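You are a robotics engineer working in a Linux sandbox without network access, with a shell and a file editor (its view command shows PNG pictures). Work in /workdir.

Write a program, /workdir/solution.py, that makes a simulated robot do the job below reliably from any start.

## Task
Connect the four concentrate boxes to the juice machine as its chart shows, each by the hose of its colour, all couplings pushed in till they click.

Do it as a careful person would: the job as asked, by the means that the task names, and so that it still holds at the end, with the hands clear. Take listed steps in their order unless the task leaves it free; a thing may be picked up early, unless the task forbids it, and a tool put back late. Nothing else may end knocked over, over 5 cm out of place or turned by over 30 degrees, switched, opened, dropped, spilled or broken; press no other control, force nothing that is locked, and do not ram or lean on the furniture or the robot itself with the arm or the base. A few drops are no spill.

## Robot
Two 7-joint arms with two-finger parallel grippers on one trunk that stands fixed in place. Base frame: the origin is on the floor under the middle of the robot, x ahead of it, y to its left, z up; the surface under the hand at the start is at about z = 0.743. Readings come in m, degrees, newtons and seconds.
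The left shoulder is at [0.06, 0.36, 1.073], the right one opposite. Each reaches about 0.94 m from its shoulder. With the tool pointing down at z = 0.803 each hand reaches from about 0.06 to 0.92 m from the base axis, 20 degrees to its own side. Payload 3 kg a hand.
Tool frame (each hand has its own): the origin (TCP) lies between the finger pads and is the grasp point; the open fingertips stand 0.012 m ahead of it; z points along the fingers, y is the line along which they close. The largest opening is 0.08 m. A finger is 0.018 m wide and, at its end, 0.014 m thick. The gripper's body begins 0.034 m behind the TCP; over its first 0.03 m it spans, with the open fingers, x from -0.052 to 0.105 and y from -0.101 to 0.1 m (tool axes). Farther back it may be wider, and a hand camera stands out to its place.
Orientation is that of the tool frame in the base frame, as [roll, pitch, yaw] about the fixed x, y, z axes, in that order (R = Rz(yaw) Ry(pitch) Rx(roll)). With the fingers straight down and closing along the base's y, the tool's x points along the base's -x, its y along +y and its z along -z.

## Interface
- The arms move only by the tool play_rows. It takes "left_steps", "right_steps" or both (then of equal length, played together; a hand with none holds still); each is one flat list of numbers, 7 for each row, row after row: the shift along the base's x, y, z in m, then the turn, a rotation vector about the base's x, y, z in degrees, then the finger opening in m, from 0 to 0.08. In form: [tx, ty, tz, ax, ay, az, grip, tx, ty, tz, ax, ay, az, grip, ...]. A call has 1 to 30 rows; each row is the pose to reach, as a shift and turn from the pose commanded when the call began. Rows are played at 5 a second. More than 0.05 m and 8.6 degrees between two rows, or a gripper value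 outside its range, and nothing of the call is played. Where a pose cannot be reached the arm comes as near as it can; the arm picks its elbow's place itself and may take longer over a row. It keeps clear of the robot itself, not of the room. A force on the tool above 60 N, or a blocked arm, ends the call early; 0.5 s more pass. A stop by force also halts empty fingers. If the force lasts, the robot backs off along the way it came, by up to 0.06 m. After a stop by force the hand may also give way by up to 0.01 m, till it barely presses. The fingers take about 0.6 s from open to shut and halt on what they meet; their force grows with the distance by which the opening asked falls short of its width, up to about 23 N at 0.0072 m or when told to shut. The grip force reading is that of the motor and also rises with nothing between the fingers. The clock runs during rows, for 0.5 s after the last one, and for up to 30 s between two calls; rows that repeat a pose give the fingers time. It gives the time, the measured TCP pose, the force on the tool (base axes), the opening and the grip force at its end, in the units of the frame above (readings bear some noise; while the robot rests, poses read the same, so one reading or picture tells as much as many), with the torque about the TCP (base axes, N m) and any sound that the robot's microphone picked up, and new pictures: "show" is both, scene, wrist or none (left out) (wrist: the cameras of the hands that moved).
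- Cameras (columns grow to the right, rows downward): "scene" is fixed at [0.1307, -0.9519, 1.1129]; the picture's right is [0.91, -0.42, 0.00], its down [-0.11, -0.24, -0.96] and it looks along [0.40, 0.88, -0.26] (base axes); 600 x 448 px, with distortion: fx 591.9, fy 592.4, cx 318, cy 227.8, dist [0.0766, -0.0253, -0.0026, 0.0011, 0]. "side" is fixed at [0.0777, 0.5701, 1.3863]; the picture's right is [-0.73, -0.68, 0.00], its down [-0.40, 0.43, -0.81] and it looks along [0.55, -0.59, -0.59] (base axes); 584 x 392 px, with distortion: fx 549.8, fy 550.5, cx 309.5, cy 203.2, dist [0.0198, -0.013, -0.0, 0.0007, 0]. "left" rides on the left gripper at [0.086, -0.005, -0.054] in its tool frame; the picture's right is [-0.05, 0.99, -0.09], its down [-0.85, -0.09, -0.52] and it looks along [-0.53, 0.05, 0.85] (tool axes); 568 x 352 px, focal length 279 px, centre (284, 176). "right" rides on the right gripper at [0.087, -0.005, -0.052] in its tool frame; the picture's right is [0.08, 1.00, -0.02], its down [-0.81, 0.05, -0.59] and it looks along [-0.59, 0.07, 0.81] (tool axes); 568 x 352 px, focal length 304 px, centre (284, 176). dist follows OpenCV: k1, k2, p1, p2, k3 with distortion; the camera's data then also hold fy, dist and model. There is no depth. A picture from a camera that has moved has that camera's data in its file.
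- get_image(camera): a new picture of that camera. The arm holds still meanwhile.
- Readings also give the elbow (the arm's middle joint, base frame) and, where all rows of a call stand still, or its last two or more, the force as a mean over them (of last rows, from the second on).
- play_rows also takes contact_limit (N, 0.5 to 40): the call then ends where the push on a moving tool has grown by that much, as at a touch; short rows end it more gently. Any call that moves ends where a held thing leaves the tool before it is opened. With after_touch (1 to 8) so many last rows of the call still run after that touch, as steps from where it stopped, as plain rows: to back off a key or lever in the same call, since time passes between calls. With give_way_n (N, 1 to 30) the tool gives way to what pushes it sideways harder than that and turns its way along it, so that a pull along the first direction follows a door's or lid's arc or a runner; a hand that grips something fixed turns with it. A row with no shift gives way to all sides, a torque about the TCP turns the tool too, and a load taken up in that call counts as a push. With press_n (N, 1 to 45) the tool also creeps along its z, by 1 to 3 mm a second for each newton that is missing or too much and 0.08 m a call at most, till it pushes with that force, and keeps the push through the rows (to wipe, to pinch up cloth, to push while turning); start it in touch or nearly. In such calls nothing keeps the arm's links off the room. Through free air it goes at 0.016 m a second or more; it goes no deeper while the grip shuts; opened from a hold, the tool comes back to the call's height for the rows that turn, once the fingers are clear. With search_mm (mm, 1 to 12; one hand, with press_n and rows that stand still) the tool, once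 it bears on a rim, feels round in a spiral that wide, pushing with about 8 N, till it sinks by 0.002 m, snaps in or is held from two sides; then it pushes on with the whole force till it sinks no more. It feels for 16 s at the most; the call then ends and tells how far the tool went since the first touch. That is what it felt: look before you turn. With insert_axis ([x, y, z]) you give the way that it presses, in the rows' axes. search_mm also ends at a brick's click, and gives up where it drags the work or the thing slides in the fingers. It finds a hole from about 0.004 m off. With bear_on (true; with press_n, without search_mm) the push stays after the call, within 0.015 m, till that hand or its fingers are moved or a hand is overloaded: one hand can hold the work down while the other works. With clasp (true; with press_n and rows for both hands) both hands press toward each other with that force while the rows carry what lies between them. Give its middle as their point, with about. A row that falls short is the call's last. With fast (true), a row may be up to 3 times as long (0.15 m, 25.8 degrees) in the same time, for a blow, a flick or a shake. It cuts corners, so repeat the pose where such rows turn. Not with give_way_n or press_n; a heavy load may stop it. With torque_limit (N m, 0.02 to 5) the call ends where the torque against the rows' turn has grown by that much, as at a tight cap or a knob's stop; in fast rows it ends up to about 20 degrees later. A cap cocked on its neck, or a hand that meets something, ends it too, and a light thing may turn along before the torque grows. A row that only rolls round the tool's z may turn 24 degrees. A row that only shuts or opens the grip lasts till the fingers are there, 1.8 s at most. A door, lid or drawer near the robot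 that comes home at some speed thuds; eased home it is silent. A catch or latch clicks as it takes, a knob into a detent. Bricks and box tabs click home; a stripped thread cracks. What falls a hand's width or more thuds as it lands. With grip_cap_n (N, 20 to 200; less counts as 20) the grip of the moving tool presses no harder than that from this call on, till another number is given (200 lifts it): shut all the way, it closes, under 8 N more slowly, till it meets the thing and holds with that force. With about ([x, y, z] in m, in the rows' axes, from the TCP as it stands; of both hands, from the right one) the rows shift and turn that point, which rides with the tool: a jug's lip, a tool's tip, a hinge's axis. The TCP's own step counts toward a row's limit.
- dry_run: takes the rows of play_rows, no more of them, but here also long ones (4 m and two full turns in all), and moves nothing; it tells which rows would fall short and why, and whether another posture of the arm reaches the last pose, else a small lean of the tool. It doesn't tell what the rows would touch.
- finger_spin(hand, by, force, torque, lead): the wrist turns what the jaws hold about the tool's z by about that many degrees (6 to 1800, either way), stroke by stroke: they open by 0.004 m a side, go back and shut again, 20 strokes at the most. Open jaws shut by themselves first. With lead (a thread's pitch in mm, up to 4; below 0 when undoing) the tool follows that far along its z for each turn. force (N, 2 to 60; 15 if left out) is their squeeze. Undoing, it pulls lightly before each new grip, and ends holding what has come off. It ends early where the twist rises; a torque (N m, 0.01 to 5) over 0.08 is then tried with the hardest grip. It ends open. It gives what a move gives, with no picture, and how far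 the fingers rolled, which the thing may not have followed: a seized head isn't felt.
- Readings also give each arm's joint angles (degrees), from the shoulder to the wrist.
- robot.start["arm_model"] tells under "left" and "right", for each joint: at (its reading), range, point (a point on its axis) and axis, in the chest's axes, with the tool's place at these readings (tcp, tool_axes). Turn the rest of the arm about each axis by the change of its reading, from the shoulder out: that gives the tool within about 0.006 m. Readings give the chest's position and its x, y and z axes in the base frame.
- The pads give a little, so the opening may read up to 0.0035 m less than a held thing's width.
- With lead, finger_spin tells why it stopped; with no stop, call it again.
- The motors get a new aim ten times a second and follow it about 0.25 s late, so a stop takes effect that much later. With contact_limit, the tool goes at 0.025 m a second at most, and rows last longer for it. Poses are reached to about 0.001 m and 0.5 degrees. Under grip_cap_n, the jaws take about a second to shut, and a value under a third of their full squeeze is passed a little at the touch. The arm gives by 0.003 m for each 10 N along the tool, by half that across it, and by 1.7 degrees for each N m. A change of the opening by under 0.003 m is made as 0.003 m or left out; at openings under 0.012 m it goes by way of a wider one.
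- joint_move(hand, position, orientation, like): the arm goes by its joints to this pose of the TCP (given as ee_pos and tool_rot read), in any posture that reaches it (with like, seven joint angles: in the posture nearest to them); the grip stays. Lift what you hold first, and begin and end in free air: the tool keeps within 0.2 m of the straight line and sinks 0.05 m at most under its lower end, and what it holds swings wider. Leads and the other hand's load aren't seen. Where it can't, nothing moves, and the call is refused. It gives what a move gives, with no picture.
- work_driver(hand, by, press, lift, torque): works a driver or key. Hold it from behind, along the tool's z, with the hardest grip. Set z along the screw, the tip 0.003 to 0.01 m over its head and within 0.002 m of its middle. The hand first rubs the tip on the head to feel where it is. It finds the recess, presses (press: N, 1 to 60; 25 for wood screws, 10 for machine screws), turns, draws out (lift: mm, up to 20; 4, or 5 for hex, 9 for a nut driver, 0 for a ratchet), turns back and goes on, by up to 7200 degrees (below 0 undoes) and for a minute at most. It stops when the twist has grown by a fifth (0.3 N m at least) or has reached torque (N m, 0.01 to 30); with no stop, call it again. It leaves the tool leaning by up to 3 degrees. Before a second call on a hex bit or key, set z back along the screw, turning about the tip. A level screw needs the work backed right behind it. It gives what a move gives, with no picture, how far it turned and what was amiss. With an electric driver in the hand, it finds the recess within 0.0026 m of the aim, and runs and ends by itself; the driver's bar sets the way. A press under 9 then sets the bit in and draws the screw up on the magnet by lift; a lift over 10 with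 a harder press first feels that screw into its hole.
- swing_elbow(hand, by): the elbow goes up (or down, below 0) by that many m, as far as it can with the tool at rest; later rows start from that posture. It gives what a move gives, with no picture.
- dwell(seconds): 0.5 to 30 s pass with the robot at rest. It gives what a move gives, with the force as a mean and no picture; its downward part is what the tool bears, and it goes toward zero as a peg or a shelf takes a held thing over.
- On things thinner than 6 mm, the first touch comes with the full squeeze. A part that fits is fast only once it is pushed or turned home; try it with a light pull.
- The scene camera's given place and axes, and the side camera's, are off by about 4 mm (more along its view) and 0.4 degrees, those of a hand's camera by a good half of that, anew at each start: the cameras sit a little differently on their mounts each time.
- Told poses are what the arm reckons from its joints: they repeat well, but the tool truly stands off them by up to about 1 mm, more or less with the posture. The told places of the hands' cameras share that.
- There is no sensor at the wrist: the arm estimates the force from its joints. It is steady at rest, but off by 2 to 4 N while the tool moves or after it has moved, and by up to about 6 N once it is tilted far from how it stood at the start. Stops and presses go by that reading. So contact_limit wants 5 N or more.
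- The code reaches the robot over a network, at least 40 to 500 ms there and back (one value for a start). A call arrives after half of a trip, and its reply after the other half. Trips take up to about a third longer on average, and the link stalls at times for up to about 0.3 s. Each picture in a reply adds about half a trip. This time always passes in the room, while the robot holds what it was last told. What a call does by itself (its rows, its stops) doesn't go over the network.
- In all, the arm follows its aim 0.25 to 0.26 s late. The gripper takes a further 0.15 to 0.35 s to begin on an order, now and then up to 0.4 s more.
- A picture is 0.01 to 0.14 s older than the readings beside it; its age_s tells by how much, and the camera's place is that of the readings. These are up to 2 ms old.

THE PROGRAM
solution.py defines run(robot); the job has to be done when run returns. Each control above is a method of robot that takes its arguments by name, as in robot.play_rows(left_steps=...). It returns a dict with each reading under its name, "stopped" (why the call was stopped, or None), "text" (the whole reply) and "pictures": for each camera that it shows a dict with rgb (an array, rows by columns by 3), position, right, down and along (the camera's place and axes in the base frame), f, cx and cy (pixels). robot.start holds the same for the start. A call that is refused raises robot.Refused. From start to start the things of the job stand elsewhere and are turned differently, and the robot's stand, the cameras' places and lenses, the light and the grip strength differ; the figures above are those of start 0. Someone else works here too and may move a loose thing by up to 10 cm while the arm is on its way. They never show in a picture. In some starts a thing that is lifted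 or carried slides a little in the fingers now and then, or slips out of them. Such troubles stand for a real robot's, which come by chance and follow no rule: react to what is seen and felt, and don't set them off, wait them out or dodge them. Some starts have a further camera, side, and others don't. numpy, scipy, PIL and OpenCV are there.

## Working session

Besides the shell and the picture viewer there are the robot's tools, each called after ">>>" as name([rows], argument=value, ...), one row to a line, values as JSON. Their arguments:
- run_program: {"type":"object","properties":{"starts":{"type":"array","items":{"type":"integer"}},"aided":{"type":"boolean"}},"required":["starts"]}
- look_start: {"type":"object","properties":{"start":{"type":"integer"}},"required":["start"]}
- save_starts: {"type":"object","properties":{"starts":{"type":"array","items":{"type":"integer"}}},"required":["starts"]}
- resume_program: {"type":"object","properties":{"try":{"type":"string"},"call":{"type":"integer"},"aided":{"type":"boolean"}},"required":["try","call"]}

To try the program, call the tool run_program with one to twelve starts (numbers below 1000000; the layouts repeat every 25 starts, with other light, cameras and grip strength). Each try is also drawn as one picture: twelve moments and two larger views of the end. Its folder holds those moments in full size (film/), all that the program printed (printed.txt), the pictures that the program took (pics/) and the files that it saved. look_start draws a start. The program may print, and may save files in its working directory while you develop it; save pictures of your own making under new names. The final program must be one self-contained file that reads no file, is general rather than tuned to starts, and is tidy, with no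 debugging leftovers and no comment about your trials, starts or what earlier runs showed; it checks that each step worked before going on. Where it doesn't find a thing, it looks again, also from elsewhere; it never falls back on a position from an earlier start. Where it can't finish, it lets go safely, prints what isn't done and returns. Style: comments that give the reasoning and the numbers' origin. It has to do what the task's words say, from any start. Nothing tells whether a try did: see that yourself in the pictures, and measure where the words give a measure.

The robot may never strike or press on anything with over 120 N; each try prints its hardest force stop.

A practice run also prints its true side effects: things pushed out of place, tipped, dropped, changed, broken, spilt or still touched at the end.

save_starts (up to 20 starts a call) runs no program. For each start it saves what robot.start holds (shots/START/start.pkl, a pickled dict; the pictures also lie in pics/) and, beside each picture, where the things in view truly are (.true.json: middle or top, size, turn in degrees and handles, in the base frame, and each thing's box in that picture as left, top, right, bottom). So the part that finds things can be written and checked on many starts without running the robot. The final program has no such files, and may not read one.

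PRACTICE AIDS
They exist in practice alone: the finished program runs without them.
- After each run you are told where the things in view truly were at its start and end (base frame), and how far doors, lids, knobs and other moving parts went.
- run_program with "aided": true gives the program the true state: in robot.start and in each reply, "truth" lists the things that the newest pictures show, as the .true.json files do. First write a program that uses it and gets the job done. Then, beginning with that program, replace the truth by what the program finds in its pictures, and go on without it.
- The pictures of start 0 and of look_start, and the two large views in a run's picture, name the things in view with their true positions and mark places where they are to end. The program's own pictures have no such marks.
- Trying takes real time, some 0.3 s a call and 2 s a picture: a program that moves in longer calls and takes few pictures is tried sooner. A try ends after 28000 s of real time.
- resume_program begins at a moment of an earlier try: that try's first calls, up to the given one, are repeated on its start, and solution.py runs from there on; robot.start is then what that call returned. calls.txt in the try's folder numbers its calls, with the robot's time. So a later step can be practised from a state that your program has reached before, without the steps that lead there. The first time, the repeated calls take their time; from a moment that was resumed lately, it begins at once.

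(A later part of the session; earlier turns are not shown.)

```bash
cd /workdir && dev/sum.sh 046
```

```text
== runs/046_start700 real 22:39:33 real 23:03:46  untwist 2 reach 2
Po Py Pg Pp OVER36! | c55 gb Lfree | c70 gb R elbow reach81! - - + | c93 gm Rrake | c105 gm Rfree | c119 gm R elbow reach127! - - + | c139 pb R - - - - + | c163 pm Rfree | c177 pm R - - + | c197 ob Lrake hooked | c211 ob L - - + | c233 om Lfree | c247 om R - - + | c266 yb R - - - - - - + | c291 ym R - - +
== runs/046_start701 real 22:38:28 real 23:42:19  untwist 7 reach 0
Po Py Po Pp Pg | c66 ob Lfree | c80 ob L - - - - - - - + | c107 om Rrake | c119 om Rfree | c134 om L - - - - - - + | c159 pb R - - - - - - - + | c186 pm Rfree slip198! slip198! | c201 pm R - - - - NONE! | c228 pm Rfree | c242 pm L - - - - NONE! | c269 pm L - - - - NONE! | c296 yb Rfree | c310 yb R - - - - - - - - + | c338 ym Rfree | c352 ym Rfree | c368 ym R - - - - - - - + | c395 gb R - - - - - - OVER414! - + | c423 gm Rfree | c438 gm Rfree | c452 gm Rfree | c466 gm Rrake hooked | c481 gm Rfree | c495 gm Rrake | c507 gm Rfree hooked | c523 gm Rrake | c535 gm Rfree | c549 pm Lfree | c563 gm Rrake TAKE! | c576 gm Rrake | c588 pm Lfree | c602 gm Lfree TAKE! | c615 pm R - - - - - - - - + | c641 gm Rfree | c655 gm Rfree | c669 gm Rfree hooked | c685 gm Rfree
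== runs/046_start702 real 22:39:35 real 22:54:02  untwist 4 reach 2
Po Py Pg Pp | c52 ob L + | c71 om Lfree | c85 om R - - - - - + | c107 pb R + | c127 pm R + | c145 yb R elbow reach156! | c165 ym Rfree | c179 ym R elbow reach188! + | c199 gb R + | c219 gm R +
== runs/046_start704 real 22:39:01 real 23:09:49  untwist 4 reach 1
Po Py Pp | c47 yb Lrake | c59 yb Rfree TAKE! Pg | c82 yb Lfree TAKE! | c95 yb Lfree | c109 yb Rfree | c123 ob L elbow - - + | c146 om Lfree | c160 om L - - - + | c181 pb Lfree | c196 pb R - - - - - + | c222 pm GONE! | c230 pm GONE! | c238 pm Lrake TAKE! | c251 gb L elbow reach261! - - - - + | c277 gm L - - + | c297 pm Rfree | c312 pm Lrake hooked | c326 pm L - - - - + | c348 ym Lfree | c362 ym R - - + | c383 yb R - - - +
== runs/046_start711 real 22:39:01 real 22:59:38  untwist 2 reach 0
Pg Py Po Po | c57 ob Lfree | c73 ob L - - - - - - - + | c101 om R - - - + | c121 pb R - - - - - - + | c147 pm Lfree | c161 pm R - - - - NONE! | c190 pm R - - - - NONE! | c220 pm R - - - - NONE!
== runs/046_start713 real 22:39:03 real 23:23:14  untwist 3 reach 1
Pg Pp OVER14! OVER15! OVER16! OVER17! OVER18! OVER19! OVER21! Po Py Po | c77 ob Lfree | c91 ob L TAKE! | c106 ob Lfree | c120 ob L - + | c141 om R elbow reach149! - - - - + | c163 pb R TAKE! | c178 pb Rfree | c192 pb R - + | c214 pm R - - - + | c235 yb Rfree | c250 yb R - - - - - - + | c276 ym Lfree | c290 ym Lfree | c304 ym Lfree | c318 ym Rfree TAKE! | c332 ym Rfree | c346 ym Rrake hooked | c360 ym Lfree TAKE! | c373 gb Lfree | c387 gb Rfree | c401 gb Lfree TAKE! | c415 gb Rfree | c429 gb Lfree TAKE! | c445 ym Lfree | c459 ym Lfree | c473 ym Lfree | c487 ym Lfree TAKE! | c501 ym Rfree | c515 gm R - - - + | c536 gb Lfree TAKE! | c551 gb Lfree | c565 gb Rfree | c580 gb R - - - - + | c604 ym R - - - +
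== runs/046_start715 real 22:39:36 real 23:07:58  untwist 4 reach 0
Po Py Pg Pp Pp Pp Pp Pp Pp Pp Pp Pp | c119 yb Rfree | c133 yb R - - - + | c155 ym Lrake | c167 ym Rfree | c181 ym R - + | c199 gb L elbow - + | c222 gm R - + | c241 pb Rfree | c255 ob Lfree TAKE! | c269 ob Lrake hooked | c283 ob Lfree | c297 ob L - - + | c318 om Rrake | c330 om Rfree | c345 om L - + | c364 pb R - - + | c387 pm R - +
== runs/046_start718 real 22:39:03 real 23:07:08  untwist 3 reach 0
Pg Py Po Pp | c49 ob Lrake | c61 ob Lfree | c77 ob L - - - + | c101 om R - - - - NONE! | c128 om R - - - - - + | c150 gb R - - - - - - - - - - regrip - - - - - - regrip NONE! slip196! Pg | c210 pb R - - - - - + | c236 pm Rfree | c251 pm R - - - - - - - + | c276 yb R - - - - - + | c301 ym R - - - - NONE! | c329 ym R - - - - - - - + | c355 none | c361 none | c367 none | c373 none
== runs/046_start719 real 22:38:30 real 22:55:29  untwist 1 reach 1
Po Py Pg Pp Po | c64 ob Lfree | c78 ob L - + | c99 om Rrake | c111 om R - - - + | c132 gb L elbow reach143! - + | c155 gm L - + | c174 pb R - - + | c196 pm L - + | c214 yb Rfree | c228 yb R - + | c248 ym R - +
== runs/046_start720 real 22:38:30 real 23:09:44  untwist 5 reach 0
Pg Pp Po | c50 ob Lfree | c65 ob L - - - - - + | c90 om Lfree | c104 om L - - - - - - - + | c128 gb L - - - - - + | c154 gm L - - - - + | c176 pb R - - - - - + | c201 pm Lfree | c215 pm Lfree | c229 pm Lfree | c244 pm L - - - + | c265 yb R OVER274! NONE! | c285 yb Rfree | c299 yb R - - - - - OVER317! + | c324 ym Lfree | c339 ym Rfree | c353 ym L - - - +
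== runs/046_start721 real 22:38:30 real 23:04:15  untwist 2 reach 0
Po Py Pg Pp | c59 pb R - - - - - - + | c84 pm Lrake | c96 pm L - - + | c115 ob Lfree | c129 ob L - - - - - - + | c155 om Lfree | c169 om L - - - - NONE! | c197 om L - - - - - - - + | c222 yb Rfree | c236 yb R - - - - - - + | c262 ym R - - - - + | c284 gb L - - - - - - + | c309 gm R - - - - - - - +
== runs/046_start723 real 22:39:37 real 23:11:15  untwist 3 reach 2
Pg Pp OVER13! Pg Py Pg Po | c82 ob Lfree | c96 ob L - - - - - - - + | c123 om Rrake | c135 om R - - - - NONE! | c163 om R - - - + | c184 gb Lrake hooked | c198 gb Lfree | c213 gb Lfree | c227 pb R - - - - NONE! | c257 pb R - - - - - - OVER276! + | c283 pm R - - - - + | c305 yb Rfree | c320 gb R - - - - OVER337! + reach341! reach342! | c345 gm R - - - + | c367 yb R - - - - - - - OVER387! + | c394 ym R - - - - +
```

```bash
cd /workdir && ls && wc -l src/*.py && cat src/a_head.py src/c_move.py
```

```text
dev
pics
runs
shots
solution.py
src
src_013
src_016
src_019
src_025
src_026
src_037
start0
view
  113 src/a_head.py
  272 src/b_see.py
  183 src/c_move.py
  206 src/d_push.py
   36 src/dev_tail.py
  299 src/e_bench.py
  194 src/f_grip.py
  263 src/g_job.py
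 1566 total
"""Connect four concentrate boxes to the juice machine, each by the hose of its colour."""
import contextlib
import itertools
from dataclasses import dataclass

import cv2
import numpy as np
from scipy import ndimage
from scipy.spatial.transform import Rotation

UP = np.array([0.0, 0.0, 1.0])
HANDS = {"left": 1, "right": -1}  # the sign of y on each hand's side
COLOURS = ("orange", "yellow", "green", "purple")  # by rising hue

# Sizes of the parts in m, by triangulation from the hand cameras and by touch.
BOX_DEPTH, BOX_WIDTH, BOX_HEIGHT = 0.16, 0.105, 0.188
HOLE_HEIGHT = 0.05  # of ports and box sockets alike
HEX_LENGTH, HEX_WIDTH, NIPPLE_LENGTH = 0.030, 0.018, 0.016
HOSE_LENGTH, HOSE_WIDTH = 0.52, 0.007

# Once the machine is found, everything is reckoned in its frame: the origin lies on the table
# under the middle of the port block's face, x leads into the machine and y to the left.
PORT_Y = (0.087, 0.029, -0.029, -0.087)  # ports 1 to 4
ROW_Z = (0.325, 0.271, 0.217, 0.163)  # chart rows 1 to 4
CHART_X = 0.046
RAIL_X, RAIL_END_Y = 0.159, 0.46  # the fixed rail behind the boxes
FOOT_X, FOOT_END_Y = 0.138, 0.178  # the machine's bolted feet stand out in front of it
EDGE_X, EDGE_Y = -0.336, 0.6  # the table's front and side edges
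# Outlines on the table are rectangles: x, y, heading, half length, half width.
CABINET = np.array([0.246, 0, 0, 0.2, 0.154])
PORT_BLOCK = np.array([0.023, 0, 0, 0.023, 0.124])


# ---------------------------------------------------------------------------------- geometry

def direction(heading):
    """The level unit vector at a heading in degrees, or at each of many."""
    angle = np.radians(heading)
    return np.stack([np.cos(angle), np.sin(angle), np.zeros_like(angle)], -1)


def heading_of(vector):
    return np.degrees(np.arctan2(vector[..., 1], vector[..., 0]))


def wrap(angle, period=360):
    return (angle + period / 2) % period - period / 2


def steps(low, high, step):
    """From low to high, both included."""
    return np.arange(low, high + step / 2, step)


def ramp(value, low, high):
    return np.clip((value - low) / (high - low), 0, 1)


@dataclass
class Frame:
    """An upright frame: a place and a heading in degrees."""
    origin: np.ndarray
    heading: float = 0.0

    @property
    def axes(self):
        return np.array([direction(self.heading), direction(self.heading + 90), UP])

    def world(self, points):
        return self.origin + np.asarray(points) @ self.axes

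    def local(self, points):
        return (np.asarray(points) - self.origin) @ self.axes.T


def grid(x, y, z):
    """All points with these coordinates; two ranges and one number make a plane."""
    return np.squeeze(np.stack(np.meshgrid(x, y, z, indexing="ij"), -1))


def overhang(places, margin=0.0):
    """How far places lie beyond the table's edges, or a margin inside them."""
    beyond = np.maximum(EDGE_X - places[..., 0], np.abs(places[..., 1]) - EDGE_Y)
    return np.maximum(0, beyond + margin)


def rectangle(place, heading, back, front, half_width):
    """The outline that reaches from back to front of a place along a heading; also for arrays."""
    middle = place[..., :2] + direction(heading)[..., :2] * (front + back) / 2
    parts = (middle[..., 0], middle[..., 1], heading, (front - back) / 2, half_width)
    return np.stack(np.broadcast_arrays(*parts), -1)


def box_outline(place, heading):
    return rectangle(place, heading, -BOX_DEPTH / 2, BOX_DEPTH / 2, BOX_WIDTH / 2)


def gap(outlines, obstacles):
    """The gap from each outline to the nearest obstacle, along the best separating axis; below 0
    where they overlap."""
    def beyond_sides(one, other):
        x, y, heading, length, width = np.moveaxis(one, -1, 0)
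        dx, dy = other[..., 0] - x, other[..., 1] - y
        own, turn = np.radians(heading), np.radians(other[..., 2] - heading)
        cos, sin = np.abs(np.cos(turn)), np.abs(np.sin(turn))
        return np.maximum(
            np.abs(dx * np.cos(own) + dy * np.sin(own)) - length - other[..., 3] * cos - other[..., 4] * sin,
            np.abs(dy * np.cos(own) - dx * np.sin(own)) - width - other[..., 3] * sin - other[..., 4] * cos)

    return np.min([np.maximum(beyond_sides(outlines, obstacle), beyond_sides(obstacle, outlines))
                   for obstacle in obstacles], 0)


# ------------------------------------------------------------------------------------ moving

FINGERS_DOWN = Rotation.from_euler("y", 180, degrees=True)
GIVE, SIDE_GIVE = 0.00034, 0.00015  # how far a leaning hand yields to a level push, and aside; m per N
OVER_BOXES, TRAVEL_HEIGHT = 0.16, 0.25  # from where the gripper's body, and the whole hand, clears them


@dataclass
class Pose:
    """A tool pose. The fingers point down and lean by tilt toward the heading, by roll to its
    left; they close across the heading, and the camera trails behind."""
    at: np.ndarray
    heading: float
    tilt: float = 0.0
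    roll: float = 0.0

    @property
    def rotation(self):
        angles = [self.heading, -self.tilt, self.roll]
        return Rotation.from_euler("ZYX", angles, degrees=True) * FINGERS_DOWN

    def shifted(self, by):
        return Pose(self.at + by, self.heading, self.tilt, self.roll)

    def at_height(self, z):
        return self.shifted((z - self.at[2]) * UP)

    def upright(self, z):
        """With the fingers straight down and the hand over the same ground. The arm travels and
        turns like this: a leaning hand takes the wrist through its straight pose, where it flips."""
        return Pose(self.at - self.tilt / 1000 * direction(self.heading), self.heading).at_height(z)

    def way_to(self, goal, step):
        """Poses up to the goal, at most step m and 8 degrees apart (a row may turn 8.6)."""
        start, end = (np.array([*pose.at, pose.heading, pose.tilt, pose.roll]) for pose in (self, goal))
        change = end - start
        turn = np.hypot(abs(change[3]) + abs(change[5]), change[4])
        count = int(max(np.linalg.norm(change[:3]) / step, turn / 8)) + 1
        return [Pose(row[:3], *row[3:]) for row in np.linspace(start, end, count + 1)[1:]]


def camera_pose(place, heading, tilt):
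    """The tool pose that puts the hand's camera at a place."""
    pose = Pose(np.asarray(place), heading, tilt)
    return pose.shifted(-pose.rotation.apply([0.086, -0.005, -0.053]))


def camera_outline(at, heading, tilt):
    return rectangle(at, heading, -0.12 - tilt / 1000, -0.03, 0.048)


def hand_room(at, heading, tilt, obstacles):
    """How far a low hand stays off some obstacles. Its outline from above was found by touch: the
    wide body, a lug in front of it and the camera behind; higher up, the wrist leans out further."""
    parts = (rectangle(at, heading, -0.035 - tilt / 900, 0.03 - tilt / 1100, 0.102),
             rectangle(at, heading, 0, 0.053 - tilt / 1000, 0.025),
             camera_outline(at, heading, tilt))
    wrist = rectangle(at, heading + 180 * (tilt >= 0), abs(tilt) / 600, 0.07 + abs(tilt) / 220, 0.07)
    return np.min([gap(part, obstacles) for part in parts] + [gap(wrist, [CABINET])], 0)


class Arms:
    """The robot, moved by poses in a frame, with its latest readings."""

    def __init__(self, robot):
        self.robot, self.last = robot, robot.start
        self.model = robot.start["arm_model"]
        self.frame = Frame(np.zeros(3))
        self.opening = dict.fromkeys(HANDS, 0.08)
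        self.heard = {"snap": 0, "pop": 0}  # couplings that went home, and that came off

    def pose(self, hand):
        rotation = Rotation.from_euler("xyz", self.last[f"{hand}_tool_rot"], degrees=True)
        heading, pitch, roll = (rotation * FINGERS_DOWN.inv()).as_euler("ZYX", degrees=True)
        at = self.frame.local(self.last[f"{hand}_ee_pos"])
        return Pose(at, self.unwound(hand, at, heading - self.frame.heading), -pitch, roll)

    def gap(self, hand):
        return self.last[f"{hand}_finger_gap"]

    def force(self, hand):
        return self.frame.axes @ self.last[f"{hand}_force"]

    def shoulder(self, hand):
        return self.frame.local(np.add(self.last["chest position"], self.model[hand]["point"][0]))

    def easy_heading(self, hand, at):
        """The heading at which the wrist's last joint is in mid range: with the fingers down, that
        joint reads the heading less the bearing from the shoulder, mirrored on the right."""
        return HANDS[hand] * np.mean(self.model[hand]["range"][-1]) + heading_of(at - self.shoulder(hand))

    def unwound(self, hand, at, heading):
        """The same heading, as the number that the wrist gets to without passing its limit."""
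        easy = self.easy_heading(hand, at)
        return easy + wrap(heading - easy)

    def reserve(self, hand, at, heading, tilt):
        """How far inside the arm's reach poses lie, in m; a degree of the wrist counts as 1 mm.
        The lengths and angles are those of the arm's model, with the elbow up."""
        lean = np.radians(tilt)
        flange = at - 0.207 * (np.sin(lean) * direction(heading) - np.cos(lean) * UP)
        twist = np.abs(wrap(heading - self.easy_heading(hand, flange)))
        span = flange - self.shoulder(hand)
        outward = np.arctan(np.tan(lean) * np.cos(np.radians(heading - heading_of(span))))
        ahead = np.hypot(span[..., 0], span[..., 1]) - 0.088 * np.cos(outward)
        down = 0.088 * np.sin(outward) - span[..., 2]
        stretch = np.hypot(ahead, down)  # to the wrist, by an upper arm of 0.327 and a forearm of 0.393
        slope = np.arctan2(down, ahead) + np.arccos(np.minimum(1, (stretch + 0.0475 / stretch) / 0.786))
        bend = np.degrees(slope + outward) + 12 - 90  # backward, from the forearm's axis
        return np.min([0.703 - stretch, stretch - 0.22, (152 - twist) / 1000, (28 - bend) / 1000], 0)

    def access(self, hand, at, heading, tilt):
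        """The reserve at poses and, for low ones, at the upright poses that the hand comes down from."""
        over = (at - tilt / 1000 * direction(heading)) * [1, 1, 0] + TRAVEL_HEIGHT * UP
        above = np.where(at[..., 2] < OVER_BOXES, self.reserve(hand, over, heading, 0), np.inf)
        return np.minimum(self.reserve(hand, at, heading, tilt), above)

    def play(self, paths, step=0.045, hold=0, **options):
        """Take each hand through its poses, then rest for hold rows. False if one fell short."""
        rows = {}
        for hand, path in paths.items():
            rows[hand] = [self.pose(hand)]
            for goal in path:
                goal = Pose(goal.at, self.unwound(hand, goal.at, goal.heading), goal.tilt, goal.roll)
                rows[hand] += rows[hand][-1].way_to(goal, step)
        count = max(map(len, rows.values())) + hold
        # 20 rows a call keep its whole turn under the 180 degrees that a rotation vector can tell.
        for first in range(1, count, 20):
            call = {}
            for hand, poses in rows.items():
                poses = poses + poses[-1:] * (count - len(poses))
                start = poses[first - 1]
                call[f"{hand}_steps"] = [
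                    float(number) for pose in poses[first:first + 20] for number in (
                        *(pose.at - start.at) @ self.frame.axes,
                        *(pose.rotation * start.rotation.inv()).as_rotvec(degrees=True) @ self.frame.axes,
                        self.opening[hand])]
            self.last = self.robot.play_rows(**call, **options)
            trace_call(self, paths, options, first + 20 >= count)  #dev
            for sound, line in itertools.product(self.heard, self.last["text"].splitlines()):
                self.heard[sound] += "heard" in line and sound in line
            if self.last["stopped"] or "out of reach" in self.last["text"]:
                return False
        return True

    def move(self, hand, *path, **options):
        return self.play({hand: path}, **options)

    def feel(self, hand, *path):
        """Move slowly, as is due among things, and stop at a touch or a taut hose."""
        return self.move(hand, *path, step=0.02, contact_limit=11)

    def grip(self, hand, opening):
        self.opening[hand] = opening
        self.move(hand, hold=1)

    def untwist(self, hand, pose):
        """Rows let the upper arm and forearm drift about their own axes, in the end to their limits.
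        In free air, take up a pose with a posture like the one at the start."""
        twists = np.take(self.last[f"{hand}_joint angles"], [2, 4])
        miss = self.pose(hand).at - pose.at
        if (np.abs(twists).max() > 25 or np.linalg.norm(miss) > 0.01) and max(miss[0], -miss[2]) < 0.12:
            rotation = Pose(pose.at, pose.heading + self.frame.heading, pose.tilt).rotation
            with contextlib.suppress(self.robot.Refused):
                self.last = self.robot.joint_move(
                    hand=hand, position=self.frame.world(pose.at).tolist(),
                    orientation=rotation.as_euler("xyz", degrees=True).tolist(), like=self.model[hand]["at"])
            log('  untwist', hand, twists); trace_call(self, {hand: [pose]}, {})  #dev

    def settle_wrist(self, hand):
        """A leaning hand's wrist is nearly straight. If the forearm is rolled far as well, it locks and
        the hand strays from its rows. The roll is least where the elbow stands highest."""
        if abs(self.last[f"{hand}_joint angles"][4]) > 35:
            with contextlib.suppress(self.robot.Refused):
                self.last = self.robot.swing_elbow(hand=hand, by=0.03)
            log('NOTE elbow'); trace_call(self, {hand: []}, {})  #dev

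    def picture(self, hand):
        reply = self.robot.get_image(camera=hand)
        trace_picture(self, hand, reply)  #dev
        return reply["pictures"][hand]
```

```bash
cd /workdir && cat src/g_job.py
```

```text
# ------------------------------------------------------------------------------------- the job

def feel_table(bench):
    """Take the table's height by a light touch: grips need it to a millimetre, the cameras give three."""
    arms = bench.arms
    spots = grid(steps(-0.24, -0.12, 0.02), steps(-0.45, 0.45, 0.03), fingertip_drop(0)).reshape(-1, 3)
    headings = np.zeros(len(spots))
    cost = (tightness(bench, "left", spots, headings, 0) + np.abs(spots[:, 1] - 0.2)
            + clutter(bench, None, spots, headings, 0.03, 0.03))
    for spot in spots[np.argsort(cost)[:9:3]]:
        arms.opening["left"] = 0
        pose = Pose(spot, 0)
        touched = (bench.descend("left", pose.shifted(0.012 * UP))
                   and not arms.move("left", pose.shifted(-0.012 * UP), step=0.0015, contact_limit=6))
        error = arms.pose("left").at[2] - spot[2]
        bench.withdraw("left")
        log('table', touched, error, arms.frame.origin[2] + error)  #dev
        if touched and abs(error) < 0.006:  # any more, and it was a hose
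            arms.frame = Frame(arms.frame.origin + error * UP, arms.frame.heading)
            NOTE['machine'] = (arms.frame.origin, arms.frame.heading)  #dev
            return


def touch_down(arms, hand, pose):
    """The last of the way down, with a lighter touch; gives the distance that is left."""
    arms.move(hand, pose, step=0.003, contact_limit=7)
    return np.linalg.norm(arms.pose(hand).at - pose.at)


def holds_hexagon(arms, hand):
    return abs(arms.gap(hand) - HEX_WIDTH + 0.001) < 0.002  # the pads give by about 1 mm


def holds_any(arms, hand):
    return 0.002 < arms.gap(hand) < 0.03


def take(bench, grip):
    """Grip as planned. False if the fingers didn't get there or hold the wrong thing."""
    arms, hand = bench.arms, grip.hand
    arms.opening[hand] = grip.opening
    if not bench.descend(hand, grip.pose.shifted(0.025 * UP)):
        return False
    if touch_down(arms, hand, grip.pose) > (0.009 if grip.lift else 0.004):
        return False
    arms.grip(hand, 0)
    return not grip.opening or (holds_any if grip.set_down else holds_hexagon)(arms, hand)


def set_down(arms, hand, poses, lift):
    """Put what is held down at the first of some poses that it gets to, or else where it is."""
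    for pose in poses:
        height = pose.at[2] + lift
        if holds_any(arms, hand) and arms.feel(hand, arms.pose(hand).upright(height), pose.upright(height)):
            break
    else:
        pose = arms.pose(hand).at_height(pose.at[2] + HOSE_WIDTH)
    if holds_any(arms, hand) and arms.feel(hand, pose.shifted(0.025 * UP)):
        touch_down(arms, hand, pose.shifted(0.002 * UP))


def carry(arms, hand, hole, aim):
    """Bring a held coupling before a hole, over the plugged ones; the hand turns only where its
    corners, 0.14 m out, miss the machine and the boxes. False if it is held up or lost on the way."""
    held = arms.pose(hand)
    lifted, before = held.upright(0.1), plug_pose(hole, -0.03).upright(0.1)
    back = max(0, lifted.at[0] + 0.15) * ramp(abs(wrap(lifted.heading)), 15, 45)
    clear = lifted.shifted([-back, np.clip(before.at[1] - lifted.at[1], -back, back), 0])
    if not arms.feel(hand, held.shifted(0.025 * UP), lifted, clear, before, plug_pose(hole, -0.016, 0, 0.015)):
        return False
    arms.settle_wrist(hand)
    return holds_hexagon(arms, hand) and arms.feel(hand, plug_pose(hole, -0.015, *aim))


def loaded(arms, hand, inward, force=0):
    """The pose to ask for so that a hand pushes inward with a force, and hardly at all aside."""
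    felt = arms.force(hand)
    along = felt @ inward
    return arms.pose(hand).shifted(GIVE * (force + along) * inward + SIDE_GIVE * (felt - along * inward))


def press(arms, hand, heading, force, sway):
    """Press a held coupling on for a moment, swaying it about its nipple by some degrees in case it
    binds. The force is set by the arm's give, so the hand can't run on when the coupling yields;
    it ends at 12 N, which the last 3 mm of the coupling's way take off."""
    inward, path = direction(heading), []
    for phase in np.linspace(0, 2 * np.pi, 14 if sway else 8)[1:]:
        at = loaded(arms, hand, inward, 12 + (force - 12) * min(1, 1.5 * np.sin(phase / 2))).at
        path.append(Pose(at, heading + sway * np.sin(2 * phase), PLUG_TILT + sway * np.sin(phase)))
    nipple = (0.033 * inward - PLUG_GRIP[2] * UP) @ arms.frame.axes
    arms.move(hand, *path, about=list(nipple))


def push_in(arms, hand, hole, slack, aim):
    """Feel for a hole with the held coupling and push it in; a box may first slide back by its
    slack. True once it has clicked."""
    clicks, inward = arms.heard["snap"], direction(hole.heading)

    def is_pending():
        return arms.heard["snap"] == clicks and holds_any(arms, hand)

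    def depth():
        return (arms.pose(hand).at - plug_pose(hole, 0).at) @ inward

    def note():  #dev
        log('  depth', hole.local(arms.pose(hand).at) - hole.local(plug_pose(hole, 0).at), arms.heard["snap"] > clicks, 'slack %.4f' % slack)  #dev

    def press_on(*forces, sway=0.0):
        for force in forces:
            if is_pending() and depth() < slack + 2 * NIPPLE_LENGTH:
                press(arms, hand, hole.heading, force, sway)
                note()  #dev

    def go_to(goal, **options):
        arms.move(hand, arms.pose(hand).shifted((goal - depth()) * inward), step=0.003, **options)

    def regrip(goal):
        if is_pending():
            arms.picture(hand); log('NOTE regrip')  #dev
            arms.move(hand, loaded(arms, hand, inward))
            arms.grip(hand, 0.026)
            go_to(goal, contact_limit=7)
            arms.grip(hand, 0)

    arms.move(hand, plug_pose(hole, slack + 0.02, *aim), step=0.003, contact_limit=7)
    # The face may be 7 mm from where it was seen, so the depth alone proves little.
    likely, surely, inside = min(depth() + 0.007, 0.009), slack + 0.011, depth()
    for force in (24, 28):  # the first search may only slide a box home against the rail
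        if is_pending() and depth() < surely:
            arms.move(hand, hold=11, press_n=18, search_mm=6, insert_axis=list(inward @ arms.frame.axes))
            note()  #dev
            inside = depth()
        press_on(force)
    if depth() > likely:
        press_on(32, 36)
        press_on(30, 34, 37, 40, sway=2.5)
        # The coupling may have slid back between the fingers: push it from behind its hexagon.
        regrip(inside - 0.023)
        press_on(28, 32, 36)
        press_on(32, 36, 40, sway=2.5)
        regrip(inside - 0.004)
    if arms.heard["snap"] == clicks:
        arms.picture(hand)  #dev
        arms.move(hand, loaded(arms, hand, inward))
        go_to(-0.015)
    return arms.heard["snap"] > clicks


def plug(bench, end, grip):
    """Plug a held end in and let go, or else put it down: a search in vain leaves it askew in the fingers."""
    arms, hand, hole, box = bench.arms, grip.hand, bench.hole(end), bench.boxes[end.colour]
    slack = max(hind_corner(box.origin, box.heading)[1], 0) if end.goal == "box" else 0.0
    aim, half_in = next(bench.aims[end]), end in bench.half_in
    bench.clicked.discard(end)
    if not ((half_in or carry(arms, hand, hole, aim)) and push_in(arms, hand, hole, slack, aim)):
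        log('plug', end, 'NONE')  #dev
        set_down(arms, hand, [plug_pose(hole, -0.09, 0, HEX_WIDTH / 2 - HOLE_HEIGHT) if half_in else grip.pose], 0.085)
        return False
    log('plug', end, 'CLICK')  #dev
    bench.clicked.add(end)
    if np.linalg.norm(arms.force(hand)) > 8:  # or the hand would spring forward as it opens
        arms.move(hand, loaded(arms, hand, direction(hole.heading)))
    x, y, _ = hole.local(arms.pose(hand).at) - hole.local(plug_pose(hole, NIPPLE_LENGTH).at)
    if end.goal == "box":
        bench.place_box(end.colour, Frame(hole.world([min(x, slack), y, 0]), hole.heading))
    else:
        bench.port_error += 0.7 * y  # the nipple's play makes a single reading a little unsure
    arms.grip(hand, OPENING)
    # Where the fingers have slid forward, the gripper touches the face: it backs off before it rises.
    arms.feel(hand, arms.pose(hand).shifted(0.03 * UP - 0.04 * direction(hole.heading)))
    return True


def best_grip(bench, end):
    return plug_grip(bench, end) or freeing_grip(bench, end)


def next_move(bench):
    """The end to work on next and the grip for it. A hose that is begun gets finished. Otherwise the
    hindmost comes first, to which plugged hoses would bar the way; once a hand has room behind all,
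    one that could fall off the table does. The box's end leads and draws the hose after it, where
    the other end would shove it."""
    def rank(end):
        begun = end.other in bench.plugged
        places = np.array([bench.hose(either)[0] for either in {end, end.other} - bench.plugged])
        setbacks = bench.toil[end] // 9 + (not begun) * (end.goal == "machine")
        setbacks += End(end.colour, "box") not in bench.plugged and not is_ready(bench, end.colour)
        behind = places[:, 0].max()
        return (setbacks, end not in bench.half_in, not begun,
                -max(behind, -0.11), -overhang(places, 0.035).max(), -behind, bench.toil[end])

    def is_open(end):
        return (end not in bench.plugged and bench.toil[end] < 36 and bench.has_room(end, 0.004)
                and {end, end.other} & {*bench.loose, *bench.hidden, *bench.half_in, *bench.plugged})

    for end in sorted(filter(is_open, ENDS), key=rank):
        grip = best_grip(bench, end)
        if grip:
            return end, grip
    return None, None


def work_on(bench, end, grip, boxes_fresh):
    """Take one end a step further, planned anew after a closer look. False if that went wrong."""
    if not bench.look_closer(grip.hand, end, grip.pose):
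        bench.tried[end].append(grip.pose)
        return False
    grip = best_grip(bench, end) or grip
    if end.goal == "box" and end in bench.loose and not grip.set_down:
        if not (bench.look_at_socket(grip.hand, end) or boxes_fresh):
            return False
    log('GRIP', grip)  #dev
    worked = take(bench, grip)
    if not worked:
        log('take failed')  #dev
        bench.tried[end] += [grip.pose] * 3
    elif grip.set_down:
        bench.tried[end].append(grip.pose)
        if grip.lift:
            set_down(bench.arms, grip.hand, [grip.set_down, grip.pose], grip.lift)
        else:
            bench.arms.feel(grip.hand, grip.set_down)
    else:
        worked = plug(bench, end, grip)
    bench.arms.grip(grip.hand, grip.opening)
    bench.withdraw(grip.hand)
    return worked


def connect_all(bench):
    pushes, shifts = [], itertools.cycle(VIEW_SHIFTS)
    shift, worked = next(shifts), False
    for turn in range(36):
        if not worked:  # whatever went wrong, a box may have been moved
            back_boxes(bench, pushes)
        bench.locate_couplings(shift)
        if len(bench.plugged) == len(ENDS):
            return
        if turn == 0:
            feel_table(bench)
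        end, grip = next_move(bench)
        log('NEXT', end, grip)  #dev
        if end is None:
            shift, worked = next(shifts), False
            NOTE['idle'] = NOTE.get('idle', 0) + 1  #dev
            if NOTE['idle'] > 3: return  #dev
        else:
            worked = work_on(bench, end, grip, boxes_fresh=not worked)
            bench.toil[end] += 1 if worked else 3


def run(robot):
    bench = Bench(Arms(robot))
    try:
        bench.locate_machine()
        connect_all(bench)
    except Unfinished as reason:
        print(f"Stopped: {reason}.")
    for end in ENDS:
        if end not in bench.plugged:
            print(f"Not done: the {end.colour} hose isn't connected to the {end.goal}.")
```

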